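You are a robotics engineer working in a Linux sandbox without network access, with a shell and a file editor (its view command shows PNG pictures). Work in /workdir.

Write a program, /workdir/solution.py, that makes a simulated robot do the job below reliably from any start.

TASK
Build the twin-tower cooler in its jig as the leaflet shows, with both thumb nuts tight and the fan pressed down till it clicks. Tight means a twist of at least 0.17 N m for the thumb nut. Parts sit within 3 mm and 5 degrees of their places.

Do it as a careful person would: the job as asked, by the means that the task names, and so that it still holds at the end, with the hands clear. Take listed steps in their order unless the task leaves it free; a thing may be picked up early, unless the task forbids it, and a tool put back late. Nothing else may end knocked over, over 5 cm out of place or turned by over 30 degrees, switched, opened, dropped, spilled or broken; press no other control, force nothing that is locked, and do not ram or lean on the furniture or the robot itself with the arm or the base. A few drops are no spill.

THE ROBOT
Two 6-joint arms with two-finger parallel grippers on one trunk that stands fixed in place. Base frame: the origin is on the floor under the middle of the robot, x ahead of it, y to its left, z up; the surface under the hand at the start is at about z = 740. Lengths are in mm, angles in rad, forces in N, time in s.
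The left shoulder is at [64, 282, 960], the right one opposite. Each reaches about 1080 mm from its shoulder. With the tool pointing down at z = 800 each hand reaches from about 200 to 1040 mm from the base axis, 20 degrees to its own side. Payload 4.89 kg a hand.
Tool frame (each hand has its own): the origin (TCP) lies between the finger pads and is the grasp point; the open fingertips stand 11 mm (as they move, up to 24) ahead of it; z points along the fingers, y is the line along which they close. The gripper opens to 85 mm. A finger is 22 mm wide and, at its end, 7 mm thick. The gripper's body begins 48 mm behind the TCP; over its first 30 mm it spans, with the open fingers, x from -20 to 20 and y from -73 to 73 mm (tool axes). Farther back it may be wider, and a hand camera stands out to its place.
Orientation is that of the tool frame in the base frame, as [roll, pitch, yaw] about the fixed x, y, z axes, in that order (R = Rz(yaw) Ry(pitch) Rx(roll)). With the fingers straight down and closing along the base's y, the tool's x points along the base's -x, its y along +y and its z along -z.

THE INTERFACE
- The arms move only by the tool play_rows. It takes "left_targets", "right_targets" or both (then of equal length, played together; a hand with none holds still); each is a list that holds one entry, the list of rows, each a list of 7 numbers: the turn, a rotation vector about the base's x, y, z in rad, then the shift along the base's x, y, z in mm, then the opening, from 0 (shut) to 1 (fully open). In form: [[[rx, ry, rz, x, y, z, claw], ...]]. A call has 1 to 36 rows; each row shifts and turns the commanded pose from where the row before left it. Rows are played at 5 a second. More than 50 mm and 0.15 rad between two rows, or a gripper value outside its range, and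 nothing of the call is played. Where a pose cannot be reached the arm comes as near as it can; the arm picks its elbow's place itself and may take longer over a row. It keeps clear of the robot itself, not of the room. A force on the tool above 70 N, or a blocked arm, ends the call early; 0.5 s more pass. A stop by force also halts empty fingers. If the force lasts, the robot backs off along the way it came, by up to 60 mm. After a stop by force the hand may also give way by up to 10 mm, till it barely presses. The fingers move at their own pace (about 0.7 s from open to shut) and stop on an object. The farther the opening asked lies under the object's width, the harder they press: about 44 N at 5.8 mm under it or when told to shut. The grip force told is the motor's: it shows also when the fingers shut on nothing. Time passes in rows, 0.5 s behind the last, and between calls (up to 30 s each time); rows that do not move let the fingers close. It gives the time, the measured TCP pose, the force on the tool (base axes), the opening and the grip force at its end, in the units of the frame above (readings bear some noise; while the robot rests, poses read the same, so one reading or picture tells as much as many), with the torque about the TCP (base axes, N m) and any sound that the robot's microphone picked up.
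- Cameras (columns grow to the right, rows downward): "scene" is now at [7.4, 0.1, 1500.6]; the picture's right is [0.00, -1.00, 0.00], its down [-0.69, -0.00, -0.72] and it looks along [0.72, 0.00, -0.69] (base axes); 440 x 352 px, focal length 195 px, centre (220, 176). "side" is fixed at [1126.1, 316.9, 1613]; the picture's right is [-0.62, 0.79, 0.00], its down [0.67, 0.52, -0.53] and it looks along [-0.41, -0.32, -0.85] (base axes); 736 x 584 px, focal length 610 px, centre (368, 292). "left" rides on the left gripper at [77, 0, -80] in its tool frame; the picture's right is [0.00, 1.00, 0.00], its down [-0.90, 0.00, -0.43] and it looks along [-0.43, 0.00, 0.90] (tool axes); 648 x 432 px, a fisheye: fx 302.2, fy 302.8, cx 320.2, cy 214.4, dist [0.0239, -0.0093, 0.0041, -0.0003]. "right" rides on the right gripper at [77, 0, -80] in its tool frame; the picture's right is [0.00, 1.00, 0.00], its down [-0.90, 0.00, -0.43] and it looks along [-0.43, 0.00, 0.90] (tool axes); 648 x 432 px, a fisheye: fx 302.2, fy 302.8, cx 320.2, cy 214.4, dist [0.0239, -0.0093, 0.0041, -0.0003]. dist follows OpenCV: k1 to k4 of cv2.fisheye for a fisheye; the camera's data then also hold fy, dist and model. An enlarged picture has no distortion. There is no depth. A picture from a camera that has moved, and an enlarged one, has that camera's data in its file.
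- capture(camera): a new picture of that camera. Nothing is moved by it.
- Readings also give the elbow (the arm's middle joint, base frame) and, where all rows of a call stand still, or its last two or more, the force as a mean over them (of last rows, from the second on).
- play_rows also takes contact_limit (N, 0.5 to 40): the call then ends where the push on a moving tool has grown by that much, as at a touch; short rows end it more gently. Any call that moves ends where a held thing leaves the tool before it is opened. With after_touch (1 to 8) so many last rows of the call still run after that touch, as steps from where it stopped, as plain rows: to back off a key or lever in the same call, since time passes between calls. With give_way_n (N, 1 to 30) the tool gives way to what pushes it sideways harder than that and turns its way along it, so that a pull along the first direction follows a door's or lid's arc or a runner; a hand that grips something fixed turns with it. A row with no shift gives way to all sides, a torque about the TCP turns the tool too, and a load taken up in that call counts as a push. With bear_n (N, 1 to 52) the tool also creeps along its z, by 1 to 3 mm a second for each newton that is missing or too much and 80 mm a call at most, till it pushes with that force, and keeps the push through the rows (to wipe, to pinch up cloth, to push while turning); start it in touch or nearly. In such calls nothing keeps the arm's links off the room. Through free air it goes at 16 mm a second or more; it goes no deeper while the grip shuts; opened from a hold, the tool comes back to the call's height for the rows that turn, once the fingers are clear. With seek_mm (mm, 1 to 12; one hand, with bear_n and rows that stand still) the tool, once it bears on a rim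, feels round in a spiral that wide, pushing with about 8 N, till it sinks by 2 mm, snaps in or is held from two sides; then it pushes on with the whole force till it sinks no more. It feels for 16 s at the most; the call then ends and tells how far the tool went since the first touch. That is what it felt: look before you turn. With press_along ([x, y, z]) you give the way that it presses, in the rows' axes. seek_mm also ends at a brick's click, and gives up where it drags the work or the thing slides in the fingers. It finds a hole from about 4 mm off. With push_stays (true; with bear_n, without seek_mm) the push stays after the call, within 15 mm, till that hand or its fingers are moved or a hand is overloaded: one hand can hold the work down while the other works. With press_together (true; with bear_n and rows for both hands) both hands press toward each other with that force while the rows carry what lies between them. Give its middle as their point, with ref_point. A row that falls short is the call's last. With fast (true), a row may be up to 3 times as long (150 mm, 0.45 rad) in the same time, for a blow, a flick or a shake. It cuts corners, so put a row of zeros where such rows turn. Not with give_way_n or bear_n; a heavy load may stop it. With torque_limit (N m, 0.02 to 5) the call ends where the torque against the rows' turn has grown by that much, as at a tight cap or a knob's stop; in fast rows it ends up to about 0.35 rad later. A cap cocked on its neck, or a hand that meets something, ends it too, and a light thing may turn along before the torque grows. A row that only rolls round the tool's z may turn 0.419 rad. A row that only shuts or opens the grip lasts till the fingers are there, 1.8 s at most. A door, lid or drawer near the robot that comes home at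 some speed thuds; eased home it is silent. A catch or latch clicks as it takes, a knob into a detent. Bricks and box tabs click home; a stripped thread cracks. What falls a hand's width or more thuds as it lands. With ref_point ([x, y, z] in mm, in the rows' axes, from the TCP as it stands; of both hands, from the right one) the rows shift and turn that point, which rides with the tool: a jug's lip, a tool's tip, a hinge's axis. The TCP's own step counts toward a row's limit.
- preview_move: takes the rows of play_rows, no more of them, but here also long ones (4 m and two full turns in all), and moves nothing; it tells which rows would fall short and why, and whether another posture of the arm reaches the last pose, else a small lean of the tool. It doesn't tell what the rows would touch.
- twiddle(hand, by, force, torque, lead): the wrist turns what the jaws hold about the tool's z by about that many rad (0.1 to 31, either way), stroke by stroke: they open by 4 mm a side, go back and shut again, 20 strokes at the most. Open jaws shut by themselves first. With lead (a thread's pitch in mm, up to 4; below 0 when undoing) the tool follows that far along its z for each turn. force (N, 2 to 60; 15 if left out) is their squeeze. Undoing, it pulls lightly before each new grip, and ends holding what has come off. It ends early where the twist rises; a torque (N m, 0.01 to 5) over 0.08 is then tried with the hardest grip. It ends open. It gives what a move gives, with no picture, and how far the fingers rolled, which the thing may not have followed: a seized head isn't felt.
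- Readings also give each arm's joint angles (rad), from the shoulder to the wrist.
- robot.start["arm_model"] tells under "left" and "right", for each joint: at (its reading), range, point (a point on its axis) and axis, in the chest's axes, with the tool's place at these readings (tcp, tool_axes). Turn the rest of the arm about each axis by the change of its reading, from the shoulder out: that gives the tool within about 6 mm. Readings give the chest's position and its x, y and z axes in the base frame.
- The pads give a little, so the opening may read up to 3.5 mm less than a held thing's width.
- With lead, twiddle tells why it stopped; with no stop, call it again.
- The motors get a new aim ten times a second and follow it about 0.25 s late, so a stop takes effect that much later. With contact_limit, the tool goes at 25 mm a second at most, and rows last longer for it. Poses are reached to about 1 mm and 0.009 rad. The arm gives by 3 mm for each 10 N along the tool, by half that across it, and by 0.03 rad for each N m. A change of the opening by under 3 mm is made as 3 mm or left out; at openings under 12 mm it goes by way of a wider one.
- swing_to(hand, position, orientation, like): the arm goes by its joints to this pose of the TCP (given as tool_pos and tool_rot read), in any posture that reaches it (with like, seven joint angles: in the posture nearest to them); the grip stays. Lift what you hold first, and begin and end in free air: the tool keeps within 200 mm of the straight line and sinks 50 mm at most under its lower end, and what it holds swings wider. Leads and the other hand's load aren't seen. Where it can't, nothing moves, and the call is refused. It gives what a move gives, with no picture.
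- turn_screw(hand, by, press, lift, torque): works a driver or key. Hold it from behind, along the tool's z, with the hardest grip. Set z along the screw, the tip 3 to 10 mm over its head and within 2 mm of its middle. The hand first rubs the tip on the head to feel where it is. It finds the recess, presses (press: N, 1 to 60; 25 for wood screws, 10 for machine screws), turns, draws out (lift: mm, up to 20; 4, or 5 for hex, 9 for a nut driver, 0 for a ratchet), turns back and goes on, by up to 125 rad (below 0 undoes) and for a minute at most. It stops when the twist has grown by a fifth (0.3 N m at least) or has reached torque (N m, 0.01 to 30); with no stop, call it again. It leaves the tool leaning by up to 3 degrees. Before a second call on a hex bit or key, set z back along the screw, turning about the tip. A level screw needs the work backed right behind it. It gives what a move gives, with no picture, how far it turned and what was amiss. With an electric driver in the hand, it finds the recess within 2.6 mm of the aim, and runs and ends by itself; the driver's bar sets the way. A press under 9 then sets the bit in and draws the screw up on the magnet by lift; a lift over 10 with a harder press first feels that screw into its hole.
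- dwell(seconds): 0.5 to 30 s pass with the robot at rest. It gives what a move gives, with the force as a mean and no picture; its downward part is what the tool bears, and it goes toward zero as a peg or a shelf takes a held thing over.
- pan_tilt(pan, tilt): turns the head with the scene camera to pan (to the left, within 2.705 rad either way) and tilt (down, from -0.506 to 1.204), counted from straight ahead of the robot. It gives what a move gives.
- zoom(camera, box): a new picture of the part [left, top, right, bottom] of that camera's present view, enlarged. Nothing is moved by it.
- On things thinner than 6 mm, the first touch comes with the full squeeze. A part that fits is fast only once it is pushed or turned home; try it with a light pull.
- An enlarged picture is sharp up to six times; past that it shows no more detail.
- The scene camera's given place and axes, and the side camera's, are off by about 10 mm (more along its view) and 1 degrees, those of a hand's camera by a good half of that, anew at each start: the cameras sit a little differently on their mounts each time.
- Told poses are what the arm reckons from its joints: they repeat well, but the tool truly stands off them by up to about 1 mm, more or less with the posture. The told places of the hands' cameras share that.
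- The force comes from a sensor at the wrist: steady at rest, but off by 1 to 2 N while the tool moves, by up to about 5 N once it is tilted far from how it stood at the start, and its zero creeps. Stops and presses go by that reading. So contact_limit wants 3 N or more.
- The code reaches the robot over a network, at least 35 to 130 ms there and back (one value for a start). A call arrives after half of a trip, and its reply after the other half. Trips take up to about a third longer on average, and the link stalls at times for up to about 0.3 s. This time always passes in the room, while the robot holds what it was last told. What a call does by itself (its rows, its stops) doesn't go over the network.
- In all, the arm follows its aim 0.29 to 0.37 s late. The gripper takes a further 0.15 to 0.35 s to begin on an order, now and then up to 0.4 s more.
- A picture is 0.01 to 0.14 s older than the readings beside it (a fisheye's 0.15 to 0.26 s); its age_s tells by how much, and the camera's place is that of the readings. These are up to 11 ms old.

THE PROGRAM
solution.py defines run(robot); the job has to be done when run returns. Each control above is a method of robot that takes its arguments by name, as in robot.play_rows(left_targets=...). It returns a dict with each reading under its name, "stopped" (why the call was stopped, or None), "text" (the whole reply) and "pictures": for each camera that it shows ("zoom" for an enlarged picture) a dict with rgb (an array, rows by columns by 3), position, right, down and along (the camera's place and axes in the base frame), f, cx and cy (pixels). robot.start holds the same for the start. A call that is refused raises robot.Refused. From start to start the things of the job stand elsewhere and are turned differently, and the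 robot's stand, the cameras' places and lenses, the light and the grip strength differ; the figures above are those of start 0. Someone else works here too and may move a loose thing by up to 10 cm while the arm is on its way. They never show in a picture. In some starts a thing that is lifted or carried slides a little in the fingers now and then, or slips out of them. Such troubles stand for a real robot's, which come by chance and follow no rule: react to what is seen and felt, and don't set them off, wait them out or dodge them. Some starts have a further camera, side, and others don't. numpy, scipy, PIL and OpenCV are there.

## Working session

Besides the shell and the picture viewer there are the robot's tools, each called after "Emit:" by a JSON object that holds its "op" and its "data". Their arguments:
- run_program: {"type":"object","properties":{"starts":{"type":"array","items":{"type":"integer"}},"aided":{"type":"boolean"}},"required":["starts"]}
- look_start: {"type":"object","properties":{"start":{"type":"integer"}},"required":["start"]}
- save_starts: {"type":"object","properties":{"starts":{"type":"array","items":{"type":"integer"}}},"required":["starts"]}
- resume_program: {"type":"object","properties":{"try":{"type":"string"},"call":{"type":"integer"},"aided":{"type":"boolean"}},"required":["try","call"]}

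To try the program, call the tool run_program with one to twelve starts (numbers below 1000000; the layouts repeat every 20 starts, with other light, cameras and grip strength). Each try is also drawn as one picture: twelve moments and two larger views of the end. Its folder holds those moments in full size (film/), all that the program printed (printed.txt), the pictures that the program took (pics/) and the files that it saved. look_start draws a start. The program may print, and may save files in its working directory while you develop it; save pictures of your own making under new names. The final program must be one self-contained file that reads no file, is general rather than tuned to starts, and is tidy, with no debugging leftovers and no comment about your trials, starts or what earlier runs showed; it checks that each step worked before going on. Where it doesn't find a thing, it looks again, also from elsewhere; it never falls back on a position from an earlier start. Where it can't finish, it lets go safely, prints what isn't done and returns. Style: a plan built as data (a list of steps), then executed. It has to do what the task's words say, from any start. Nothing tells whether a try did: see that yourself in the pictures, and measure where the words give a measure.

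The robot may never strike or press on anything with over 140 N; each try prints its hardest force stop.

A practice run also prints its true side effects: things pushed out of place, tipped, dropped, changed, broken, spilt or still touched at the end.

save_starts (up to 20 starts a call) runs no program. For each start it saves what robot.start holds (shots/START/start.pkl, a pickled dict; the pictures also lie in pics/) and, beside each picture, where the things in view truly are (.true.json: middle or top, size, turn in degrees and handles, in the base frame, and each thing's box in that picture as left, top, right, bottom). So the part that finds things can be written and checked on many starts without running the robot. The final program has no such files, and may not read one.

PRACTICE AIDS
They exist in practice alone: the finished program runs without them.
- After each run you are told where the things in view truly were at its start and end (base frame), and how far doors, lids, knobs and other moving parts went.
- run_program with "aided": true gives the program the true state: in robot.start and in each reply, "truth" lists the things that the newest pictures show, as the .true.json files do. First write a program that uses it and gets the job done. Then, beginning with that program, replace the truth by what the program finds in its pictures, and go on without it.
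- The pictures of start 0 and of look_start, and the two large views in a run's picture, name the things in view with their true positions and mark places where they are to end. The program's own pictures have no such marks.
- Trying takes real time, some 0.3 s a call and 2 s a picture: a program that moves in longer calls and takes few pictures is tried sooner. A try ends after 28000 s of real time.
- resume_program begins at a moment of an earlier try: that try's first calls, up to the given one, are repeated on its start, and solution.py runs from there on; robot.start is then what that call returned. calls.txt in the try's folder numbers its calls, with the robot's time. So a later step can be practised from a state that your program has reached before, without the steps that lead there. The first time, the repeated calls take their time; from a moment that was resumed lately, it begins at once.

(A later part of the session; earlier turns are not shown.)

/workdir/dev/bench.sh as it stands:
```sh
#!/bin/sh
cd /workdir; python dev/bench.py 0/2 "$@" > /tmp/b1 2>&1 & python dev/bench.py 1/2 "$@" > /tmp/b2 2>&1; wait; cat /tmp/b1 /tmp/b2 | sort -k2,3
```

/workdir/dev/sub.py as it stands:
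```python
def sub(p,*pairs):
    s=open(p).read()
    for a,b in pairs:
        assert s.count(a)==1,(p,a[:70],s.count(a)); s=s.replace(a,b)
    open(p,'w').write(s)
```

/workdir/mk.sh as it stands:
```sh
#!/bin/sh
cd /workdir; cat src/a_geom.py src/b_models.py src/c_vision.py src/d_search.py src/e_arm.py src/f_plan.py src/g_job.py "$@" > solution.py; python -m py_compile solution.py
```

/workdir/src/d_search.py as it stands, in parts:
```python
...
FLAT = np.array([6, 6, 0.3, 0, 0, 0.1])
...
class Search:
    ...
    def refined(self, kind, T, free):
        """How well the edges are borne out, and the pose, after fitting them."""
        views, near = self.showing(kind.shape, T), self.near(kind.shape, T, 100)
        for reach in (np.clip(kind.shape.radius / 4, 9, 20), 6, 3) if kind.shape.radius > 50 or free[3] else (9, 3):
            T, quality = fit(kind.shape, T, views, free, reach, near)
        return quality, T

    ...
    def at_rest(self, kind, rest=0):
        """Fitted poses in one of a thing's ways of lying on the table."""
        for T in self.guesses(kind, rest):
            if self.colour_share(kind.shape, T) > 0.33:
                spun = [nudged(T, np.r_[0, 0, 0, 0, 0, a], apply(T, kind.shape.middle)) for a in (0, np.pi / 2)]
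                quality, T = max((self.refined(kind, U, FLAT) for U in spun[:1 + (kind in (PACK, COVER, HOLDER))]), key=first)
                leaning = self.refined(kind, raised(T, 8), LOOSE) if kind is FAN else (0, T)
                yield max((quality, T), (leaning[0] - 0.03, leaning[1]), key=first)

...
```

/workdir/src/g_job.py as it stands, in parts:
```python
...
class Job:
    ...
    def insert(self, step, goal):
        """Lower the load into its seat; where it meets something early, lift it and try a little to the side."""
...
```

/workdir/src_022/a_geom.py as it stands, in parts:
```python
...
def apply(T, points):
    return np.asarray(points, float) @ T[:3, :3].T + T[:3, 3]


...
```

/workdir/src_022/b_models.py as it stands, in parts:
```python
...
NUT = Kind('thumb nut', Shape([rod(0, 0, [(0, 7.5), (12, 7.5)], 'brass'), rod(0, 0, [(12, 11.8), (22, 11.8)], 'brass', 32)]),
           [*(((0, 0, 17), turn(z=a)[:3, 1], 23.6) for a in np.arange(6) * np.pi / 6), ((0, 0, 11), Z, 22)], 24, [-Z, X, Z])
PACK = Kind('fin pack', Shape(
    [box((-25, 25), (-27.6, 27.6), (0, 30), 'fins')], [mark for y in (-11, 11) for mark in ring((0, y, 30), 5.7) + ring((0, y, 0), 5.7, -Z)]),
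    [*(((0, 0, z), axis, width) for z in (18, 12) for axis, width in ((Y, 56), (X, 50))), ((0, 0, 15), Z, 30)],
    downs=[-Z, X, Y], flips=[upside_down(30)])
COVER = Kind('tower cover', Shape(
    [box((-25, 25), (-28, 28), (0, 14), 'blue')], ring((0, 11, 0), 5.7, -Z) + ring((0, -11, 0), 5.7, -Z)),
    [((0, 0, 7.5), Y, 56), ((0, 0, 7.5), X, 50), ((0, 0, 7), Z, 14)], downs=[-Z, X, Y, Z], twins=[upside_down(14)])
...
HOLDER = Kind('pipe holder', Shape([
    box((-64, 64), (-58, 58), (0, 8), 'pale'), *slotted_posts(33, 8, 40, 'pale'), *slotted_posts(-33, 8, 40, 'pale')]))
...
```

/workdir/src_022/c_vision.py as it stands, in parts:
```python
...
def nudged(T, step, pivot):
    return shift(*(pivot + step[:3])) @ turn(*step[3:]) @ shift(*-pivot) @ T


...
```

```bash
cd /workdir; cat src/f_plan.py; sed -n 1,250p src/g_job.py
```

```text
# ---------------------------------------------------------------- choosing grips

class Thing:
    def __init__(self, kind, pose):
        self.kind, self.pose = kind, pose


Grip = collections.namedtuple('Grip', 'arm pose width')
Move = collections.namedtuple('Move', 'grip goal final')


def opened(width):
    return min(85, width + 10)


@functools.lru_cache(None)
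def grips(kind):
    """Tool poses in a thing's frame that pinch it, with their widths, how poor a hold each gives, and the hand's corners.

    The pads come from a side of the thing or aslant, and their leading corner passes the pinched point by the bite.
    """
    found = []
    for (point, axis, width), side, slant, (bite, cost) in itertools.product(
            kind.pinches, np.arange(4) * np.pi / 2, np.arange(-4, 5) * np.pi / 12, ((12, 0), (8, 0.2), (5.3, 0.5), (3.3, 0.9))):
        along = turn(*(side + slant) * axis)[:3, :3] @ (X if axis[2] else -Z)
        sine, across = abs(np.sin(slant)), np.cross(axis, along)
        inset = min(11, 0.75 * bite / max(sine, 0.01))
        tip = point + (bite - inset * sine) / np.cos(slant) * along + np.sign(slant) * (11 - inset) * across
        T = frame(tip - fingertip(width) * along, np.column_stack([across, axis, along]))
        for T in (T, T @ turn(z=np.pi)):
            if clearance(jaws(width + 2), T, [(kind.shape, np.eye(4))], 1) > 0.3 and clearance(WRIST, T, [(kind.shape, np.eye(4))], 3) >= 3:
                hand = np.vstack([jaws(width).points, jaws(opened(width)).points, WRIST.points])
                found.append((T, width, cost + sine + (11 - inset) / 8, apply(T, hand)))
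    return [np.array(column) for column in zip(*found)]


def room(arm, T, width, obstacles, far):
    """Least gap between a posed hand, with its wrist, and the table or the obstacles."""
    far = min(far, apply(T, jaws(width).points)[:, 2].min() - TABLE + 0.5, apply(T, WRIST.points)[:, 2].min() - TABLE - 5)
    far = clearance(WRIST, T, obstacles, clearance(jaws(width), T, obstacles, far))
    links = arm.wrist(T)[1]
    return min([far, *(shape.gap(apply(inv(U), links), 100) - 65 for shape, U in obstacles)])


def grip_room(grip, kind, T, obstacles):
    """Least gap, up to 6 mm, as the hand comes to a thing or leaves it, with it or without."""
    tool, wide, gap = T @ grip.pose, opened(grip.width), 6.0
    for back in (0, 20, 45):
        gap = room(grip.arm, drawn_back(tool, back), wide, obstacles, gap)
        if gap < 1 or clearance(jaws(wide), drawn_back(tool, back), [(kind.shape, T)], 1) < 0.3:
            return 0.0
    for up in (0, 25, 60):
        gap = room(grip.arm, raised(tool, up), grip.width, obstacles, gap) if gap >= 1 else gap
    return gap


def strain(arm, tools, lift):
    """How awkward tool poses are for an arm that must also draw back and rise from them; infinite out of reach."""
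    stretch = np.max([arm.wrist(T)[0] for T in (tools, drawn_back(tools, min(lift, 60)), raised(tools, lift))], 0)
    tilt = np.arccos(np.clip(-tools[..., 2, 2], -1, 1))
    twist = 1 + tools[..., 0, 0]
    cost = (tilt / 0.3) ** 2 + 0.25 * twist + np.maximum(np.minimum(stretch, 900) - 700, 0) / 100
    return np.where((stretch < STRETCH) & (tilt < 1.6), cost, np.inf)


def next_move(arms, part, goals, stops, obstacles, lift, tried):
    """First move of the best way to bring a part to one of the goals, by way of stops on the table if need be."""
    poses, widths, costs, hands = grips(part.kind)
    options = [Grip(arm, T, width) for arm in arms for T, width in zip(poses, widths)]
    places = np.array([part.pose, *goals, *stops])
    ends = slice(1, 1 + len(goals))
    lifts = [60] + [lift] * len(goals) + [60] * len(stops)
    cost = np.full((len(places), len(arms), len(poses)), np.inf)
    for row, T, up in zip(cost, places, lifts):
        clear = (hands @ T[2, :3]).min(1) + T[2, 3] > TABLE
        row[:, clear] = [strain(arm, T @ poses[clear], up) + costs[clear] / 2 for arm in arms]
    for tool in tried:
        off = inv(tool) @ part.pose @ poses
        cost[0] += 3 * ((np.linalg.norm(off[:, :3, 3], axis=1) < 20) & (np.trace(off, axis1=1, axis2=2) > 3.9))
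    cost = cost.reshape(len(places), -1)
    mix = np.sqrt(np.arange(2, 18)).reshape(4, 4)
    tags = np.array([np.hstack([(T @ poses * mix).sum((1, 2)) + widths + arm.sign for arm in arms]) for T in places])
    cost[ends] *= 2
    toll = 4 + 0.5 * (((places @ np.r_[part.kind.shape.middle, 1])[:, 2] - TABLE) / 15) ** 2
    toll[ends] = 0
    toll += 0.01 * np.arange(len(places))
    checked = np.zeros(cost.shape, bool)
    for _ in range(1500):
        best, ways = np.where(np.arange(len(places)) == 0, 0, np.inf), [[] for _ in places]
        for _ in range(4 if len(stops) else 1):
            onward = best[:, None] + cost
            onward[ends] = np.inf
            total = onward.min(0) + cost + toll[:, None]
            sources, held, before = onward.argmin(0), total.argmin(1), list(ways)
            for n in np.flatnonzero(total.min(1) < best):
                best[n], ways[n] = total[n, held[n]], before[sources[held[n]]] + [(sources[held[n]], held[n]), (n, held[n])]
        end = 1 + best[ends].argmin()
        if not np.isfinite(best[end]):
            return None
        if all(checked[key] for key in ways[end]):
            n, g = ways[end][1]
            return Move(options[g], places[n], n == end)
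        for n, g in ways[end]:
            if not checked[n, g]:
                gap, same = grip_room(options[g], part.kind, places[n], obstacles), np.abs(tags - tags[n, g]) < 1e-6
                cost[same] += 1.5 * (1 - gap / 6) ** 2 if gap >= 1 else np.inf
                checked |= same




def best_push(arms, part, merits, obstacles, tried):
    """The arm and the first and last pose of its shut fingers for a push that takes a part to a better cell, or None."""
    shape, pushes = part.kind.shape, []
    points, middle = apply(part.pose, shape.at), apply(part.pose, shape.middle)
    for yaw in np.arange(24) * np.pi / 12:
        way = turn(z=yaw)[:3, 0]
        rub = min(clearance(shape, shift(*by * way + 3 * Z) @ part.pose, obstacles, 0) for by in range(8, 81, 8))
        behind = middle + (((points - middle) @ way).min() - 16) * way
        for height, spin, (roll, pitch) in itertools.product(
                np.arange(points[:, 2].min() + 3, points[:, 2].max() - 3, 5), np.arange(4) * np.pi / 2, ((0, 0), (0, -0.5), (0.5, 0), (-0.5, 0))):
            start = shift(*behind[:2], height) @ turn(z=yaw) @ turn(roll, pitch) @ turn(z=spin) @ DOWN @ shift(z=-fingertip(0))
            end = shift(*90 * way) @ start
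            cost = -merits[cell_of(middle + 80 * way)] - 10 * rub + (height - TABLE) / 2 + 30 * any(distance(start, T) < 20 for T in tried)
            pushes += [(cost + strain(arm, np.array([start, end]), 60).max(), arm, start, end) for arm in arms]
    for cost, arm, start, end in sorted(pushes, key=first):
        way = [raised(start, 40), raised(start, 20), start, *between(start, end, 10)]
        if (np.isfinite(cost) and clearance(jaws(0), start, [(shape, part.pose)], 3) >= 3 and clearance(jaws(0), way[5], [(shape, part.pose)], 1) < 0
                and all(room(arm, T, 0, obstacles, 2) >= 2 for T in way)):
            return arm, start, end
# ---------------------------------------------------------------- the job

@dataclasses.dataclass(eq=False)
class Step:
    """An action on a part whose place in the jig is `seat`. It comes in from `entry` above, and may stay `proud`."""
    action: object
    kind: Kind
    seat: np.ndarray
    entry: float = 0
    proud: float = 0


@dataclasses.dataclass
class Load:
    """A part in the fingers, and its pose in the tool frame."""
    part: Thing
    grip: Grip
    held: np.ndarray


STROKE = 0.415
HOVER = 18
SURE, LIKELY, POSSIBLE = 0.5, 0.4, 0.33
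JIG_SLACK = np.array([1, 1, 0.3, 0.001, 0.001, 0.003])


class Job:
    """What is known of the bench, and the actions that the plan is made of."""

    def __init__(self, robot):
        readings = dict(robot.start)
        self.arms = [Arm(robot, readings, side) for side in HANDS]
        self.arm, self.load = self.arms[0], None
        self.jig, self.assembly, self.built = None, JIG.shape, []
        self.fixtures, self.parts, self.bare = [], [], None
        self.handled, self.tried, self.clicked = None, [], False

    # -------- knowing where things are

    def obstacles(self, *but):
        things = [(t.kind.shape, t.pose) for t in self.fixtures + self.parts if t not in but]
        return things if self.jig is None else [(self.assembly, self.jig), *things]

    def sweep(self, stands):
        """Pictures of the table from above, half by each hand."""
        views = []
        for arm in self.arms:
            self.use(arm)
            arm.opening = 85
            for x, y, z, pitch in stands:
                self.travel(shift(x, arm.sign * y, z) @ turn(y=pitch) @ DOWN)
                views.append(arm.zoom([170, 0, 470, 300]))
        return views

    def circle(self, middle, points):
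        """Close pictures of some points from three sides."""
        for away, yaw in ((300, 1.3), (240, 0), (300, -1.3)):
            tool = next((T for T in self.arm.viewpoints(middle, away, yaw) if room(self.arm, T, 85, self.obstacles(), 25) >= 25), None)
            if tool is not None:
                self.travel(tool)
                yield self.arm.look(points)

    def calibrate(self, views):
        """Find the jig and, from views all round it, how each camera sits on its hand."""
        guesses = Search(views).guesses(JIG, 0)
        if not guesses:
            raise Setback('the jig is not to be seen')
        jig = guesses[0]
        for arm in self.arms[::-1]:
            self.use(arm)
            close = list(self.circle(jig[:3, 3] + (0, 0, 20), apply(jig, 1.1 * JIG.shape.points)))
            views += close
            own = [view for view in views if view.mount is arm.mount]
            arm.align(own)
            for reach in (30, 20, 14, 6, 6, 2):
                jig = fit(JIG.shape, jig, own, [8, 8, 0, 0, 0, 0.1], reach, mount_free=[5, 5, 9, 0.01, 0.01, 0.01])[0]
            if not close or min(evidence(JIG.shape, jig, view, ()) for view in close) < 0:
                raise Setback('the jig is not seen clearly')
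        self.jig = jig

    def take_stock(self, views, before):
        """Find the fixtures and the loose parts where they were before, or at first in their usual rest, and else anyhow.

        Gives the places that deserve a closer look, and whether all parts are seen for sure.
        """
        steps = [step for step in PLAN if step.action is Job.mount and step not in self.built]
        missing = collections.Counter([LEAFLET, HOLDER, REST, *(step.kind for step in steps)])
        search, found, doubts, sure = Search(views, [(self.assembly, self.jig)]), [], [], 0

        def slots(kind):
            return [t.pose @ shift(0, y, 8) for t in found for y in (-44, -22, 22, 44) if (t.kind, kind) == (HOLDER, PIPE)]

        def as_expected(kind):
            hints = [t.pose for t in before if t.kind is kind] if before else slots(kind)
            return search.at_hints(kind, hints) if before or hints else search.at_rest(kind)

        def anyhow(kind):
            seats = [self.jig @ raised(step.seat, up) for step in steps if step.kind is kind for up in np.arange(0, step.entry, 12)]
            return search.anyhow(kind, seats + slots(kind)) if kind.pinches else search.at_rest(kind)

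        for way, for_parts, for_fixtures in ((as_expected, SURE, LIKELY), (anyhow, LIKELY, POSSIBLE)):
            for kind in (kind for kind in (LEAFLET, HOLDER, PIPE, FAN, REST, COVER, PACK, CLAMP, BASE, NUT) if missing[kind]):
                enough = for_parts if kind.pinches else for_fixtures
                for score, T in search.best(kind, way(kind), missing[kind], enough):
                    if kind.pinches and way is anyhow and score > POSSIBLE:
                        doubts.append(apply(T, kind.shape.middle))
                    if score > enough:
                        found.append(Thing(kind, T))
                        missing[kind] -= 1
                        sure += bool(kind.pinches) and score > SURE
        self.fixtures, self.parts = [t for t in found if not t.kind.pinches], [t for t in found if t.kind.pinches]
        self.bare = search.bare() * search.mat
        return doubts, sure == len(steps)

    def survey(self):
        """Look the table over; look closer at what lies unexpectedly, and again from elsewhere while a part is in doubt."""
        views = self.sweep([(520, 400, 1100, 0), (830, 400, 1100, -0.2), (830, 130, 1100, -0.2), (520, 130, 1100, 0)])
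        if self.jig is None:
            self.calibrate(views)
        before, seen, swept = [t for t in self.fixtures + self.parts if t is not self.handled], [], False
        for _ in range(5):
            doubts, sure = self.take_stock(views, before)
            doubts = [place for place in doubts if all(np.linalg.norm(place - other) > 50 for other in seen)]
            if not sure and not swept:
                views += self.sweep([(640, 520, 1060, 0), (700, 270, 1040, 0), (680, 0, 1040, 0), (440, 200, 1040, 0)])
                doubts, swept = [*doubts, self.jig[:3, 3] + (0, 0, 60)], True
            if not doubts:
                break
            for place in doubts:
                self.use(self.arms[int(place[1] < 0)])
                views += self.circle(place, place + corners((-85, 85), (-85, 85), (-20, 50)))
            seen += doubts

    def merits(self, part, obstacles):
        """For each cell of the table, how good a place it is for a part, and how much room the part has to spare there."""
        spare = spare_room(np.pad(self.bare[1:-1, 1:-1], 1), obstacles) - part.kind.shape.radius
        return np.minimum(spare, 50) - 0.12 * np.linalg.norm(MAT - (self.jig[:2, 3] - (120, 0)), axis=2), spare

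    def stops(self, part, rests, obstacles):
        """Poses on free parts of the mat in which a part can be set down."""
        (merit, spare), poses = self.merits(part, obstacles), []
        merit[(spare < 8) | (MAT[..., 0] > 900)] = -np.inf
        for _ in range(6):
            cell = np.unravel_index(merit.argmax(), merit.shape)
            if np.isfinite(merit[cell]):
                poses += [shift(*MAT[cell], TABLE) @ turn(z=yaw) @ shift(*-apply(rest, part.kind.shape.middle)[:2]) @ rest
                          for rest in rests for yaw in np.arange(12) * np.pi / 6]
            merit[np.linalg.norm(MAT - MAT[cell], axis=2) < 120] = -np.inf
        return poses

    # -------- moving about

    def use(self, arm):
        """Go on with this arm; the other waits aside."""
        for other in self.arms:
            if other is not arm and distance(other.pose, other.home) > 20:
                self.arm = other
                self.travel(other.home)
        self.arm = arm

    def travel(self, goal):
        """Rise as far as is needed to pass over everything, go across, and come down to the goal."""
        arm, start = self.arm, self.arm.pose
        obstacles = self.obstacles(self.load and self.load.part)
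        moving = [(jaws(round(arm.width)), np.eye(4)), (WRIST, np.eye(4))]
        if self.load:
            moving += [(self.load.part.kind.shape, shift(z=slid) @ self.load.held) for slid in (0, 12)]

        def free(T):
            return room(arm, T, round(arm.width), obstacles, 15) >= 15 and all(
                apply(T @ U, shape.points)[:, 2].min() > TABLE + 55 and clearance(shape, T @ U, obstacles, 15) >= 15 for shape, U in moving)

        for level in np.arange(min(start[2, 3], goal[2, 3]), 1160, 15):
            ends = [raised(T, max(0, level - T[2, 3])) for T in (start, goal)]
            way = [arm.within_reach(T) for T in [ends[0], *between(*ends, 35)]]
            if all(free(T) for T in way):
                return arm.go(*way, goal)
        raise Setback('there is no free way')

    # -------- handling parts

    def pick(self, part, grip):
        """Look at a part closely and lift it; False if it lies otherwise than was thought, so that the grip does not suit."""
        arm, shape, others = grip.arm, part.kind.shape, self.obstacles(part)
        self.handled = part
        self.tried.append(part.pose @ grip.pose)
        self.use(arm)
        arm.opening = opened(grip.width)
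        self.travel(drawn_back(part.pose @ grip.pose, 60))
        view = arm.look(apply(part.pose, shape.middle + 1.2 * (shape.points - shape.middle)))
        lean = 0 if part.kind.lies_level(part.pose) else 0.02
        T, quality = locate(shape, part.pose, view, [2, 2, 0.3, lean, lean, 0.03], [10, 10, 0, 0, 0, 0.15], others)
        if quality < 0.45:
            raise Setback(f'the {part.kind.name} is not where it was')
        part.pose = max([T, *(T @ twin for twin in part.kind.twins)], key=lambda U: evidence(shape, U, view, others) + 3 * (U is T))
        tool = T @ grip.pose
        if part.pose is not T:
            return False
        arm.go(drawn_back(tool, 45))
        arm.feel(tool)
        if distance(arm.pose, tool) > 3:
            raise Setback(f'the fingers met something on their way to the {part.kind.name}')
        arm.grip(max(0, grip.width - 8))
        if not -4.5 < arm.width - grip.width < 2.5:
            raise Setback(f'the fingers missed the {part.kind.name}')
        off = inv(arm.pose) @ tool
        self.load = Load(part, grip, shift(off[0, 3], 0, off[2, 3]) @ turn(y=off[0, 2]) @ inv(grip.pose))
        lift = next((up for up in range(15, 120, 10) if clearance(shape, raised(T, up), others, 5) >= 5), 120)
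        if arm.feel(raised(arm.pose, lift), limit=15):
            raise Setback(f'the {part.kind.name} did not come free')
        return True

    def line_up(self, goal, entry, on_jig):
        """Bring the load over its goal, going by pictures that show both; gives the tool's pose at the goal, or None."""
        arm, load, kind = self.arm, self.load, self.load.part.kind
        jig, seat = self.jig, inv(self.jig) @ goal
        self.travel(raised(goal @ inv(load.held), entry + HOVER))
        for _ in range(3):
            tool = arm.pose
            view = arm.look(np.vstack([apply(tool @ load.held, kind.shape.points), apply(goal, 1.3 * kind.shape.points)]))
            T, quality = locate(kind.shape, tool @ load.held, view, [0.4, 0.3, 0.2, 0.003, 0.003, 0.005], [12, 0, 18, 0, 0.3, 0],
                                [(self.assembly, jig)], tool)
            if quality < 0.4:
                return None
            if on_jig:
                jig = fit(self.assembly, jig, [view], JIG_SLACK, 3, [(kind.shape, T)])[0]
            load.held, goal = inv(tool) @ T, jig @ seat
            over, grip = raised(goal @ inv(load.held), entry + HOVER), load.grip._replace(pose=inv(load.held))
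            if distance(over, tool) < 3 and angle_between(over, tool) < 0.04:
                return goal @ grip.pose
            if not arm.reaches(over) or not grip_room(grip, kind, goal, self.obstacles(load.part)):
                return None
            arm.go(raised(over, 4), over)

    def let_go(self):
        self.arm.grip(opened(self.load.grip.width))
        self.load = None
        self.arm.go(drawn_back(self.arm.pose, 45), step=15)

    def set_down(self, goal):
        tool = self.line_up(goal, 12, False)
        self.arm.feel(raised(goal @ self.load.grip.pose if tool is None else tool, -3), step=3, limit=4)
        self.load.part.pose = goal
        self.let_go()

    def insert(self, step, goal):
        """Lower the load into its seat; where it meets something early, lift it and try a little to the side."""
        arm = self.arm
        for aside in ((0, 0), (0, 0), (1.2, 0), (-1.2, 0), (0, 1.2), (0, -1.2)):
            tool = self.line_up(goal, step.entry, True)
```

```bash
cd /workdir; sed -n 250,470p src/g_job.py
```

```text
            tool = self.line_up(goal, step.entry, True)
            if tool is None:
                raise Setback(f'the {step.kind.name} does not sit right in the fingers')
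            arm.go(shift(*aside, step.entry + 12) @ tool)
            arm.slide(tool[2, 3] - 2, step.proud + 3)
            self.check_hold()
            if arm.pose[2, 3] - tool[2, 3] < step.proud + 3.2:
                self.load.part.pose = goal
                return self.let_go()
            arm.slide(tool[2, 3] + step.entry + HOVER)
        raise Setback(f'the {step.kind.name} does not go in')

    def check_hold(self):
        if self.arm.width < self.load.grip.width - 5:
            raise Setback(f'the {self.load.part.kind.name} slipped out of the fingers')

    def choose(self, step, spares):
        """The part to handle next and its move toward the seat; no move for a part that must first go to a free place."""
        def plan(part, *ignored):
            seats = [self.jig @ step.seat @ A for A in part.kind.alike]
            stops = self.stops(part, part.kind.rests, self.obstacles(part))
            return next_move(self.arms, part, seats, stops, self.obstacles(*ignored), step.entry + 25, self.tried)

        for part in spares:
            move = plan(part, part)
            if move:
                return part, move
        part = spares[0]
        move = plan(part, *self.parts)
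        for other in self.parts if move else ():
            if other is not part and min(grip_room(move.grip, part.kind, T, [(other.kind.shape, other.pose)]) for T in (part.pose, move.goal)) < 1:
                return other, None
        return part, move

    def set_aside(self, part):
        """Bring a part to a free place: into a steady pose, or else as it lies, or else by pushing it."""
        steady = [rest for rest in part.kind.rests if rest[2, 2] < 0.5 or part.kind is not FAN]
        for rests in (steady, [part.kind.levelled(frame(rot=part.pose[:3, :3]))]):
            move = next_move(self.arms, part, self.stops(part, rests, self.obstacles()), [], self.obstacles(part), 60, self.tried)
            if move:
                if self.pick(part, move.grip):
                    self.set_down(move.goal)
                    if rests is not steady:
                        self.survey()
                return
        self.shove(part)
        self.survey()

    def shove(self, part):
        """Push a part with the shut fingers toward more room."""
        others = self.obstacles(part)
        push = best_push(self.arms, part, self.merits(part, others)[0], others, self.tried)
        if push is None:
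            raise Setback(f'the {part.kind.name} can be neither gripped nor pushed')
        arm, start, end = push
        self.handled = part
        self.tried.append(start)
        self.use(arm)
        arm.opening = 0
        self.travel(raised(start, 50))
        if not arm.feel(start):
            arm.feel(end, limit=12)
        arm.feel(shift(*unit((start - end)[:3, 3]) * 6) @ arm.pose, raised(arm.pose, 50), limit=15)

    def seated(self, step, T, proud):
        """Whether a part in this pose sits in the seat of a step."""
        off = min((inv(self.jig @ step.seat) @ T @ A for A in step.kind.alike), key=lambda U: angle_between(U, np.eye(4)))
        return (np.hypot(*off[:2, 3]) < 2.5 + 2.5 * (proud > 0 and step.kind is FAN) and -2.5 < off[2, 3] < proud + 2.5
                and angle_between(off, np.eye(4)) < 0.07 + np.pi / 24 * (step.kind is NUT))

    def inspect(self, step, T):
        """The pose that a part near its seat is seen in, from where the hand is or else from above; None if it is not seen."""
        shape, rest = step.kind.shape, joined([(JIG.shape, np.eye(4)), *((s.kind.shape, s.seat) for s in self.built if s.seat is not step.seat)])
        points = apply(T, shape.middle + 1.5 * (shape.points - shape.middle))
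        for view in itertools.chain([self.arm.look(points)], self.circle(apply(T, shape.middle), points)):
            jig = fit(rest, self.jig, [view], JIG_SLACK, 3, [(shape, T)])[0]
            U, quality = locate(shape, jig @ inv(self.jig) @ T, view, [0.7, 0.7, 0.4, 0.005, 0.005, 0.02], [5, 5, 12, 0, 0, 0], [(rest, jig)])
            if quality > 0.35:
                return self.jig @ inv(jig) @ U

    def recover(self):
        """Put back what is held, take the hand clear, and look the table over afresh."""
        arm = self.arm
        if self.load and arm.width > self.load.grip.width - 5:
            origin = self.load.part.pose @ inv(self.load.held)
            if distance(arm.pose, origin) > 20:
                self.travel(raised(origin, 50))
            arm.feel(raised(origin, -2), step=3, limit=5)
            self.let_go()
        self.load = None
        arm.grip(opened(arm.width) if arm.read('grasp_force') > 5 else arm.opening)
        if arm.pose[2, 3] < TABLE + 220:
            arm.feel(drawn_back(arm.pose, 40), limit=20)

    # -------- the actions

    def mount(self, step):
        """Bring a part of the step's kind into its seat."""
        for _ in range(10):
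            strays = [p for p in self.parts if clearance(p.kind.shape, p.pose, [(JIG_ROOM, self.jig)], 1) < 0]
            spares = [p for p in strays if p.kind is step.kind] or [p for p in self.parts if p.kind is step.kind]
            spares.sort(key=lambda p: distance(p.pose, self.jig @ step.seat))
            if not spares:
                raise Setback(f'no {step.kind.name} is to be seen')
            if self.seated(step, spares[0].pose, step.proud):
                self.parts.remove(spares[0])
                self.built.append(step)
                self.assembly = joined([(JIG.shape, np.eye(4)), *((s.kind.shape, s.seat) for s in self.built)])
                return
            strays = [p for p in strays if p is not spares[0]]
            part, move = (strays[0], None) if strays else self.choose(step, spares)
            if move is None:
                self.set_aside(part)
                continue
            if not self.pick(part, move.grip):
                continue
            if not move.final:
                self.set_down(move.goal)
                continue
            self.insert(step, move.goal)
            T = self.inspect(step, raised(move.goal, max(0, step.proud - 1.5)))
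            if T is None or not self.seated(step, T, step.proud):
                raise Setback(f'the {step.kind.name} is not seen in its seat')
            part.pose = T
        raise Setback(f'the {step.kind.name} does not get to its seat')

    def over(self, point, width, yaws):
        """Take the better arm above a point of the assembly; gives the tool's pose with the fingertips there."""
        tools = np.array([self.jig @ shift(*point) @ turn(z=yaw) @ DOWN @ shift(z=-fingertip(width)) for yaw in yaws])
        costs = np.array([strain(arm, tools, 45) + 0.3 * (arm is not self.arm) for arm in self.arms])
        arm, tool = np.unravel_index(costs.argmin(), costs.shape)
        if not np.isfinite(costs.min()):
            raise Setback('the jig is out of reach')
        self.use(self.arms[arm])
        self.arm.opening = width
        self.travel(raised(tools[tool], 45))
        view = self.arm.look(apply(self.jig, self.assembly.points))
        return fit(self.assembly, self.jig, [view], JIG_SLACK, 3)[0] @ inv(self.jig) @ tools[tool]

    def straddle(self, step):
        """Lower the open fingers round a nut, turned back for a stroke that passes clear of the pipes."""
        tool = self.over(apply(step.seat, (0, 0, 13)), 34, (STROKE, STROKE + np.pi))
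        self.arm.go(raised(tool, 25))
        self.arm.feel(tool, step=3)
        if distance(self.arm.pose, tool) > 2.5:
            raise Setback('the fingers do not get round the thumb nut')
        return tool

    def run_down(self, step):
        """Turn a nut down its stud until it bears."""
        self.straddle(step)
        arm, rows = self.arm, []
        for arm.opening, way in ((16, -1), (34, 1)) * 4:
            rows += [arm.row(), *[arm.row((0, 0, way * STROKE))] * 2, arm.row()]
        bears = any(arm.play(rows, torque_limit=0.1) for _ in range(16))
        arm.grip(34)
        arm.go(raised(arm.pose, 45), step=15)
        T = self.inspect(step, self.jig @ step.seat)
        if not bears or T is None or not self.seated(step, T, 0):
            raise Setback('the thumb nut has not run down')

    def tighten(self, step):
        tool, arm = self.straddle(step), self.arm
        for _ in range(6):
            tight = 'torque asked' in str(arm.call('twiddle', hand=arm.side, by=0.8, lead=1.0, torque=0.26)['stopped'])
            arm.grip(34)
            if tight:
                return arm.go(raised(arm.pose, 45), step=15)
            arm.go(tool)
        raise Setback('the thumb nut does not get tight')

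    def press(self, step):
        """Push the fan down by its tab until it clicks."""
        tool, arm = self.over(apply(step.seat, (0, 0, 105.6)), 0, (0, np.pi)), self.arm
        arm.go(raised(tool, 14))
        arm.feel(raised(tool, -2), step=2, limit=5)
        self.clicked |= any('snap' in str(arm.call('play_rows', **{f'{arm.side}_targets': [[arm.row()] * 10]}, bear_n=force).get('heard'))
                            for force in (15, 30, 42, 52))
        arm.go(raised(tool, 45), step=15)
        T = self.inspect(step, self.jig @ step.seat)
        if not self.clicked or T is None or not self.seated(step, T, 0):
            raise Setback('the fan has not clicked home')


NUT_SEATS = [shift(0, y, 30) for y in (33, -33)]
FAN_SEAT = shift(z=30)
PLAN = [
    Step(Job.mount, BASE, shift(z=10), entry=16),
    *(Step(Job.mount, PIPE, shift(0, y, 15.5), entry=47) for y in (-11, 11)),
    Step(Job.mount, CLAMP, shift(z=20), entry=28),
    *(step for seat in NUT_SEATS for step in (Step(Job.mount, NUT, seat, entry=18, proud=7.5), Step(Job.run_down, NUT, seat))),
    *(Step(Job.tighten, NUT, seat) for seat in NUT_SEATS),
    *(Step(Job.mount, PACK, shift(x, 0, z), entry=131 - z) for z in (54, 84) for x in (46, -46)),
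    *(Step(Job.mount, COVER, shift(x, 0, 114), entry=17) for x in (46, -46)),
    Step(Job.mount, FAN, FAN_SEAT, entry=82, proud=3.5),
    Step(Job.press, FAN, FAN_SEAT),
]


def run(robot):
    job, done, setbacks, informed = Job(robot), 0, 0, False
    while done < len(PLAN) and setbacks < 6:
        try:
            if not informed:
                job.recover()
                job.survey()
                informed = True
            PLAN[done].action(job, PLAN[done])
            done, setbacks = done + 1, 0
        except (Setback, robot.Refused) as setback:
            print(f'Setback: {setback}')
            setbacks, informed = setbacks + 1, False
    try:
        job.recover()
        job.use(None)
    except (Setback, robot.Refused) as setback:
        print(f'The hands could not be parked: {setback}')
    left = dict.fromkeys(f'{step.action.__name__.replace("_", " ")} {step.kind.name}' for step in PLAN[done:])
    print('Not done: ' + ', '.join(left) if left else 'The cooler is built.')
```

```bash
cd /workdir; python - <<'E'
import sys; sys.path.insert(0,'dev')
from sub import sub
sub('src/d_search.py',("""                spun = [nudged(T, np.r_[0, 0, 0, 0, 0, a], apply(T, kind.shape.middle)) for a in (0, np.pi / 2)]
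                quality, T = max((self.refined(kind, U, FLAT) for U in spun[:1 + (kind in (PACK, COVER, HOLDER))]), key=first)
""","""                yaws = (0, 2) if kind in (PACK, COVER, HOLDER) else range(8) if kind is NUT and abs(T[2, 2]) < 0.9 else (0,)
                spun = [nudged(T, np.r_[0, 0, 0, 0, 0, yaw * np.pi / 4], apply(T, kind.shape.middle)) for yaw in yaws]
                quality, T = max((self.refined(kind, U, FLAT) for U in spun), key=first)
"""))
sub('src/b_models.py',("""((0, 0, 11), Z, 22)], 24, [-Z, X, Z])""","""((0, 0, 11), Z, 22)],
           turns=24, downs=[-Z, X, Z, (12, 0, -4.3)])"""))
E
./mk.sh dev/dbg.py dev/dbg2.py; cat dev/bench.py; time dev/bench.sh 022/316
```

```text
# bench.py PART/OF [filter] : finding lost parts; prints best score near the true place and best elsewhere
import sys
__name__='x'; exec(open('/workdir/dev/t9.py').read())
CASES=[l.split() for l in open('/workdir/dev/cases.txt') if l.strip() and not l.startswith('#')]
part,of=map(int,sys.argv[1].split('/'))
CASES=[c for c in CASES if not sys.argv[2:] or any(a in ' '.join(c) for a in sys.argv[2].split(','))][part::of]
if sys.argv[3:]: exec(sys.argv[3])
_best=Search.best
class Done(Exception): pass
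for run,n,name,*mid in CASES:
    kind=[k for m,k in KINDS.items() if name in m and k.pinches][0]; mid=np.array(mid,float)
    J,V=load(f'runs/{run.replace("/","_start")}/stock{n}.pkl')
    J.parts=[p for p in J.parts if not (p.kind is kind and (np.linalg.norm(apply(p.pose,kind.shape.middle)-mid)<25 or p.pose[0,3]>1050))]
    def best(self,k,cands,count,least):
        if k is kind and least==LIKELY:
            R=sorted(((q*np.sqrt(self.colour_share(k.shape,T)),q,T) for q,T in cands),key=first,reverse=True); t=time.time()-T0[0]
            d=lambda T:np.linalg.norm(apply(T,k.shape.middle)-mid)
            f=lambda r:f'{r[0]:.2f}(q{r[1]:.2f} t{np.degrees(np.arccos(r[2][2,2].clip(-1,1))):.0f} d{d(r[2]):.0f})' if r else '-'
            good=next((r for r in R if d(r[2])<5),None); bad=next((r for r in R if d(r[2])>=5),None)
            print('ok  ' if good and good[0]>LIKELY and good is R[0] else 'FAIL',run,n,name,len(V),'v',f(good),f(bad),f'{t:.0f}s',flush=True); raise Done
        yield from _best(self,k,cands,count,least); T0[0]=time.time()
    Search.best=best; T0=[0]
    try: J.take_stock(V,list(J.parts)); print('as expected',run,n)
    except Done: pass
ok   022/316 022 nut 8 v 0.76(q0.80 t90 d2) - 17s
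ok   022/316 023 nut 22 v 0.71(q0.73 t90 d2) - 31s
ok   022/316 029 nut 8 v 0.78(q0.80 t90 d2) 0.44(q0.47 t118 d6) 18s
real	0m39.626s
user	1m13.114s
sys	0m0.762s
```

```bash
cd /workdir; cat dev/t25.py; cat dev/t9.py; ls runs | tail -30; (time dev/bench.sh) > /tmp/bench_all 2>&1; cat /tmp/bench_all
```

```text
# replay of many stock pickles: scores of what is found
import sys
__name__='x'; exec(open('/workdir/dev/t9.py').read())
_best=Search.best; OUT=[]
def best(self,kind,cands,count,least):
    for s,T in _best(self,kind,cands,count,least):
        OUT.append((kind,s,T,least)); yield s,T
Search.best=best
for f in sys.argv[1:]:
    OUT.clear(); J,V=load(f); t=time.time(); r=J.take_stock(V,list(J.parts))
    print(f[9:].replace('start','').replace('/stock','/')[:-4],len(V),'v',*[f'{"*"*(l in (LIKELY,LIKELY-0.12))}{k.name[-5:]}{tuple(map(int,apply(T,k.shape.middle)))}t{np.degrees(np.arccos(T[2,2].clip(-1,1))):.0f}:{s:.2f}'.replace(', ',',') for k,s,T,l in OUT if s<0.58 or l in (LIKELY,LIKELY-0.12)],'UNSURE'*(not r[1]),f'{time.time()-t:.0f}s',flush=True)
# replay of a stock pickle: t9.py FILE [view numbers]
exec(open('/workdir/dev/sv.py').read())
exec(''.join(open(f'/workdir/src/{n}.py').read() for n in ('e_arm','f_plan','g_job')))
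class Rb: start=pickle.load(open('/workdir/shots/0/start.pkl','rb'))
def desc(T): s=stance(T); return f'{s[3:].round().astype(int)} tilt{np.degrees(np.arccos(-T[2,2])):.0f} yaw{np.degrees(s[2]):.0f}'
KINDS={k.name:k for k in (JIG,BASE,PIPE,CLAMP,NUT,PACK,COVER,FAN,HOLDER,REST,LEAFLET)}
def load(f):
    D=pickle.load(open(f,'rb'))
    for d in D['views']:
        if d['pic']['rgb'].ndim<3: d['pic']['rgb']=cv2.imdecode(d['pic']['rgb'],1)
    V=[View(d['pic'],d['mount'],d['pose'],jaws(d.get('width',85))) for d in D['views']]
    J=Job(Rb); J.jig=D['jig']; J.built=[PLAN[i] for i in D['built']]
    J.assembly=joined([(JIG.shape,np.eye(4)),*((s.kind.shape,s.seat) for s in J.built)])
    J.parts=[Thing(KINDS[n],T) for n,T in D.get('before',[])]
    return J,V
def stock(J): return ' '.join(f'{t.kind.name[-5:]}{apply(t.pose,t.kind.shape.middle).round().astype(int)}t{np.degrees(np.arccos(t.pose[2,2].clip(-1,1))):.0f}'.replace('  ',' ').replace('[ ','[') for t in J.fixtures+J.parts)
def draw(J,v):
    im=None
    for t in J.fixtures+J.parts: im=overlay(t.kind.shape,t.pose,v,im=im)
    return im
if __name__=='__main__':
    J,V=load(sys.argv[1]); t=time.time(); miss=J.take_stock(V,list(J.parts)); print(stock(J),miss,round(time.time()-t))
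    if sys.argv[2:]: save([draw(J,V[int(i)]) for i in sys.argv[2:]],2,w=800)
019_start218
019_start219
020_start202
020_start206
020_start209
020_start210
020_start211
020_start214
020_start215
020_start217
020_start223
020_start239
021_start300
021_start301
021_start302
021_start303
021_start304
021_start305
021_start306
021_start307
021_start308
021_start309
022_start311
022_start312
022_start313
022_start314
022_start315
022_start316
022_start320
022_start326
Still running in the background as job /tmp/bash_jobs.1000/bcae35d78cad (pid 2910).
```

```bash
cat /tmp/bash_jobs.1000/bcae35d78cad/rc; cat /tmp/bench_all; cat /tmp/b1 /tmp/b2; ps aux | grep bench | head
```

```text
0
ok   018/140 009 pipe 19 v 0.59(q0.64 t32 d1) 0.41(q0.49 t147 d8) 39s
ok   019/200 005 base 8 v 0.75(q0.78 t156 d1) 0.53(q0.57 t156 d22) 37s
ok   019/200 006 base 11 v 0.74(q0.76 t156 d1) 0.52(q0.55 t156 d21) 67s
ok   019/204 037 block 25 v 0.65(q0.69 t0 d1) 0.33(q0.40 t0 d22) 88s
ok   019/204 040 base 22 v 0.63(q0.68 t128 d1) 0.38(q0.48 t128 d23) 80s
ok   019/205 009 pipe 8 v 0.66(q0.70 t123 d1) 0.43(q0.49 t11 d89) 44s
ok   019/205 011 pipe 22 v 0.61(q0.66 t123 d0) 0.44(q0.49 t114 d6) 72s
ok   019/207 011 pipe 11 v 0.65(q0.71 t23 d4) 0.53(q0.57 t17 d8) 41s
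ok   019/208 006 pipe 8 v 0.57(q0.61 t41 d0) 0.48(q0.53 t30 d6) 33s
ok   019/212 006 base 8 v 0.67(q0.78 t128 d1) 0.43(q0.51 t109 d580) 21s
ok   019/216 011 pipe 8 v 0.64(q0.69 t19 d1) 0.59(q0.63 t18 d5) 31s
ok   019/218 016 pipe 8 v 0.65(q0.74 t65 d1) 0.40(q0.54 t90 d6) 26s
ok   020/206 009 pipe 8 v 0.64(q0.67 t55 d1) 0.53(q0.56 t49 d6) 40s
ok   020/209 046 pack 8 v 0.60(q0.64 t31 d1) 0.35(q0.38 t72 d15) 34s
ok   020/209 047 pack 22 v 0.58(q0.62 t32 d2) 0.34(q0.38 t113 d18) 47s
ok   020/209 058 pack 8 v 0.60(q0.64 t30 d0) 0.36(q0.39 t107 d14) 32s
ok   020/209 059 pack 22 v 0.55(q0.62 t31 d1) 0.35(q0.41 t71 d16) 53s
ok   020/211 015 pipe 8 v 0.45(q0.54 t25 d3) 0.26(q0.29 t90 d598) 31s
ok   020/211 016 pipe 22 v 0.55(q0.62 t27 d0) 0.48(q0.56 t25 d6) 49s
ok   020/214 016 pipe 8 v 0.59(q0.61 t83 d1) 0.50(q0.53 t27 d86) 39s
ok   020/215 010 pipe 8 v 0.54(q0.62 t24 d1) 0.44(q0.51 t23 d6) 34s
ok   020/215 016 pipe 8 v 0.63(q0.67 t91 d0) 0.42(q0.50 t90 d14) 36s
ok   021/306 003 base 8 v 0.57(q0.67 t53 d1) 0.53(q0.62 t127 d19) 39s
ok   021/306 004 base 19 v 0.57(q0.69 t53 d1) 0.54(q0.65 t126 d19) 58s
ok   021/306 006 base 19 v 0.57(q0.68 t53 d2) 0.54(q0.64 t126 d19) 55s
ok   021/306 008 base 22 v 0.56(q0.67 t53 d2) 0.53(q0.63 t126 d19) 58s
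ok   022/311 066 fan 8 v 0.51(q0.67 t1 d3) 0.33(q0.48 t21 d7) 23s
ok   022/312 067 fan 8 v 0.42(q0.67 t0 d1) 0.22(q0.36 t38 d10) 20s
ok   022/312 068 fan 19 v 0.54(q0.65 t1 d1) 0.24(q0.34 t25 d9) 42s
ok   022/315 053 pack 19 v 0.48(q0.59 t140 d1) 0.29(q0.37 t98 d19) 40s
ok   022/316 022 nut 8 v 0.76(q0.80 t90 d2) - 19s
ok   022/316 023 nut 22 v 0.71(q0.73 t90 d2) - 33s
ok   022/316 029 nut 8 v 0.78(q0.80 t90 d2) 0.44(q0.47 t118 d6) 18s
FAIL 022/315 052 pack 8 v - 0.36(q0.47 t90 d32) 22s
FAIL 022/315 062 pack 22 v 0.50(q0.61 t35 d1) 0.58(q0.60 t0 d443) 42s
FAIL 022/315 071 pack 22 v 0.48(q0.59 t33 d1) 0.59(q0.61 t0 d442) 44s

real	14m1.963s
user	26m17.026s
sys	0m4.790s
ok   021/306 003 base 8 v 0.57(q0.67 t53 d1) 0.53(q0.62 t127 d19) 39s
ok   021/306 006 base 19 v 0.57(q0.68 t53 d2) 0.54(q0.64 t126 d19) 55s
ok   020/209 046 pack 8 v 0.60(q0.64 t31 d1) 0.35(q0.38 t72 d15) 34s
ok   020/209 058 pack 8 v 0.60(q0.64 t30 d0) 0.36(q0.39 t107 d14) 32s
ok   019/200 005 base 8 v 0.75(q0.78 t156 d1) 0.53(q0.57 t156 d22) 37s
ok   020/211 015 pipe 8 v 0.45(q0.54 t25 d3) 0.26(q0.29 t90 d598) 31s
ok   019/208 006 pipe 8 v 0.57(q0.61 t41 d0) 0.48(q0.53 t30 d6) 33s
ok   020/215 010 pipe 8 v 0.54(q0.62 t24 d1) 0.44(q0.51 t23 d6) 34s
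ok   020/214 016 pipe 8 v 0.59(q0.61 t83 d1) 0.50(q0.53 t27 d86) 39s
ok   019/205 011 pipe 22 v 0.61(q0.66 t123 d0) 0.44(q0.49 t114 d6) 72s
ok   019/207 011 pipe 11 v 0.65(q0.71 t23 d4) 0.53(q0.57 t17 d8) 41s
ok   019/216 011 pipe 8 v 0.64(q0.69 t19 d1) 0.59(q0.63 t18 d5) 31s
ok   019/204 040 base 22 v 0.63(q0.68 t128 d1) 0.38(q0.48 t128 d23) 80s
ok   022/312 067 fan 8 v 0.42(q0.67 t0 d1) 0.22(q0.36 t38 d10) 20s
ok   022/311 066 fan 8 v 0.51(q0.67 t1 d3) 0.33(q0.48 t21 d7) 23s
ok   022/315 053 pack 19 v 0.48(q0.59 t140 d1) 0.29(q0.37 t98 d19) 40s
FAIL 022/315 071 pack 22 v 0.48(q0.59 t33 d1) 0.59(q0.61 t0 d442) 44s
ok   022/316 023 nut 22 v 0.71(q0.73 t90 d2) - 33s
ok   021/306 004 base 19 v 0.57(q0.69 t53 d1) 0.54(q0.65 t126 d19) 58s
ok   021/306 008 base 22 v 0.56(q0.67 t53 d2) 0.53(q0.63 t126 d19) 58s
ok   020/209 047 pack 22 v 0.58(q0.62 t32 d2) 0.34(q0.38 t113 d18) 47s
ok   020/209 059 pack 22 v 0.55(q0.62 t31 d1) 0.35(q0.41 t71 d16) 53s
ok   019/200 006 base 11 v 0.74(q0.76 t156 d1) 0.52(q0.55 t156 d21) 67s
ok   020/211 016 pipe 22 v 0.55(q0.62 t27 d0) 0.48(q0.56 t25 d6) 49s
ok   020/206 009 pipe 8 v 0.64(q0.67 t55 d1) 0.53(q0.56 t49 d6) 40s
ok   020/215 016 pipe 8 v 0.63(q0.67 t91 d0) 0.42(q0.50 t90 d14) 36s
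ok   019/205 009 pipe 8 v 0.66(q0.70 t123 d1) 0.43(q0.49 t11 d89) 44s
ok   018/140 009 pipe 19 v 0.59(q0.64 t32 d1) 0.41(q0.49 t147 d8) 39s
ok   019/218 016 pipe 8 v 0.65(q0.74 t65 d1) 0.40(q0.54 t90 d6) 26s
ok   019/212 006 base 8 v 0.67(q0.78 t128 d1) 0.43(q0.51 t109 d580) 21s
ok   019/204 037 block 25 v 0.65(q0.69 t0 d1) 0.33(q0.40 t0 d22) 88s
ok   022/312 068 fan 19 v 0.54(q0.65 t1 d1) 0.24(q0.34 t25 d9) 42s
FAIL 022/315 052 pack 8 v - 0.36(q0.47 t90 d32) 22s
FAIL 022/315 062 pack 22 v 0.50(q0.61 t35 d1) 0.58(q0.60 t0 d443) 42s
ok   022/316 022 nut 8 v 0.76(q0.80 t90 d2) - 19s
ok   022/316 029 nut 8 v 0.78(q0.80 t90 d2) 0.44(q0.47 t118 d6) 18s
agent     2952  0.0  0.0   4320  2700 ?        S    09:14   0:00 grep bench
```

```bash
cd /workdir; L=$(ls runs/021_*/stock001.pkl runs/022_*/stock001.pkl runs/020_*/stock001.pkl 2>/dev/null); echo $L | wc -w; A=$(echo $L | tr ' ' '\n' | awk 'NR%2'); B=$(echo $L | tr ' ' '\n' | awk 'NR%2==0'); python dev/t25.py $A > /tmp/a1 2>&1 & python dev/t25.py $B > /tmp/a2 2>&1; wait; cat /tmp/a1 /tmp/a2 | sort | cut -c1-260
```

```text
28
202/001 14 v *aflet(930,164,872)t0:0.52 *older(719,389,760)t0:0.60 fan(574,363,774)t90:0.57 * rest(540,360,752)t0:0.59  19s
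206/001 14 v *aflet(1078,-3,873)t0:0.71 *older(834,260,760)t0:0.63 * rest(672,217,752)t0:0.71  21s
209/001 14 v *aflet(1012,-43,872)t0:0.65 *older(780,254,759)t0:0.58 * rest(610,213,752)t0:0.67  pack(620,-180,754)t0:0.55  24s
210/001 14 v *aflet(964,119,871)t0:0.58 *older(718,342,760)t0:0.65 * rest(583,324,752)t0:0.70  20s
211/001 14 v *aflet(970,18,872)t0:0.52 *older(753,287,760)t0:0.60 * rest(480,272,752)t0:0.70  23s
214/001 14 v *aflet(960,41,873)t0:0.58 *older(714,249,759)t0:0.65 fan(487,89,759)t90:0.57 * rest(559,264,752)t0:0.71  pack(504,-158,755)t0:0.56  26s
215/001 14 v *aflet(989,105,872)t0:0.56 *older(727,353,759)t0:0.59 * rest(601,385,752)t0:0.71  pack(560,-134,754)t0:0.55  19s
217/001 14 v *aflet(977,58,872)t0:0.53 *older(714,291,760)t0:0.62 fan(631,-43,765)t100:0.51 * rest(560,265,752)t0:0.71  pack(650,-133,754)t0:0.58  18s
223/001 14 v *aflet(1064,65,873)t0:0.65 *older(801,350,759)t0:0.60 * rest(660,314,751)t0:0.68  19s
239/001 14 v *aflet(953,83,872)t0:0.56 *older(695,405,759)t0:0.64 * rest(559,365,752)t0:0.70  17s
300/001 14 v *aflet(1121,45,873)t0:0.67 *older(899,269,759)t0:0.59 fan(752,159,775)t90:0.46 * rest(714,165,753)t0:0.39  pack(651,-183,755)t0:0.55  pack(865,-122,755)t0:0.51  pack(964,-13,755)t0:0.47 *fan(752,160,775)t88:0.38  rest(714,165,753)t0:0.39 * pack(96
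301/001 14 v *aflet(961,140,872)t0:0.58 *older(694,414,759)t0:0.58  pipe(646,417,800)t5:0.45 fan(762,118,765)t74:0.50 * rest(560,364,752)t0:0.71  pack(739,-173,755)t0:0.56 * pipe(648,419,804)t1:0.60 *fan(762,118,765)t74:0.50 UNSURE 88s
302/001 14 v *aflet(936,163,871)t0:0.58 *older(718,389,760)t0:0.65 * rest(539,359,752)t0:0.60  25s
303/001 14 v *aflet(1063,65,873)t0:0.65 *older(800,350,759)t0:0.61 * rest(659,314,752)t0:0.67  24s
304/001 14 v *aflet(1128,55,873)t0:0.65 *older(849,233,759)t0:0.62 * rest(675,228,752)t0:0.71  pack(931,-115,755)t0:0.57  pack(802,-164,754)t0:0.55  21s
305/001 14 v *aflet(1020,164,872)t0:0.67 *older(817,348,759)t0:0.66 * rest(644,349,752)t0:0.73  26s
306/001 14 v *aflet(1078,-4,873)t0:0.73 *older(835,260,760)t0:0.62 * rest(673,217,752)t0:0.69  22s
307/001 14 v *aflet(922,86,872)t0:0.52 *older(696,342,759)t0:0.65 * rest(536,371,752)t0:0.75  21s
308/001 14 v *aflet(1022,-34,872)t0:0.61 *older(811,238,760)t0:0.61 * rest(577,208,752)t0:0.71  24s
309/001 14 v *aflet(1011,-41,872)t0:0.61 *older(779,255,760)t0:0.62 fan(783,99,765)t78:0.56 * rest(609,214,752)t0:0.68  pack(833,-113,755)t0:0.58  pack(619,-177,755)t0:0.55  27s
311/001 14 v *aflet(970,18,872)t0:0.53 *older(752,286,760)t0:0.60 * rest(479,271,752)t0:0.66  pack(550,-54,755)t0:0.53  28s
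312/001 14 v *aflet(927,40,873)t0:0.47 *older(683,208,760)t0:0.63 fan(524,143,776)t88:0.56 * rest(500,181,752)t0:0.70  24s
313/001 14 v *aflet(955,-7,872)t0:0.56 *older(727,185,759)t0:0.64 * rest(559,165,752)t0:0.74  28s
314/001 14 v *aflet(960,41,873)t0:0.58 *older(714,249,760)t0:0.60 * rest(560,264,751)t0:0.70  27s
315/001 14 v *aflet(988,105,872)t0:0.58 *older(726,353,760)t0:0.62 * rest(600,384,752)t0:0.73  pack(785,-56,755)t0:0.55  pack(558,-134,755)t0:0.52  23s
316/001 14 v *aflet(1139,27,873)t0:0.74 *older(874,246,760)t0:0.61 * rest(711,214,751)t0:0.71  pack(779,-171,754)t0:0.57  25s
320/001 14 v *aflet(1122,46,872)t0:0.69 *older(902,272,759)t0:0.62 fan(753,160,774)t90:0.54 * rest(716,167,752)t0:0.64  pack(965,-12,755)t0:0.58  pack(651,-183,754)t0:0.57  pack(866,-122,754)t0:0.57  22s
326/001 14 v *aflet(1080,-4,872)t0:0.67 *older(836,261,760)t0:0.61 fan(708,160,767)t90:0.56 * rest(674,218,752)t0:0.69  pack(794,-169,754)t0:0.57  pack(684,-140,755)t0:0.56  24s
```

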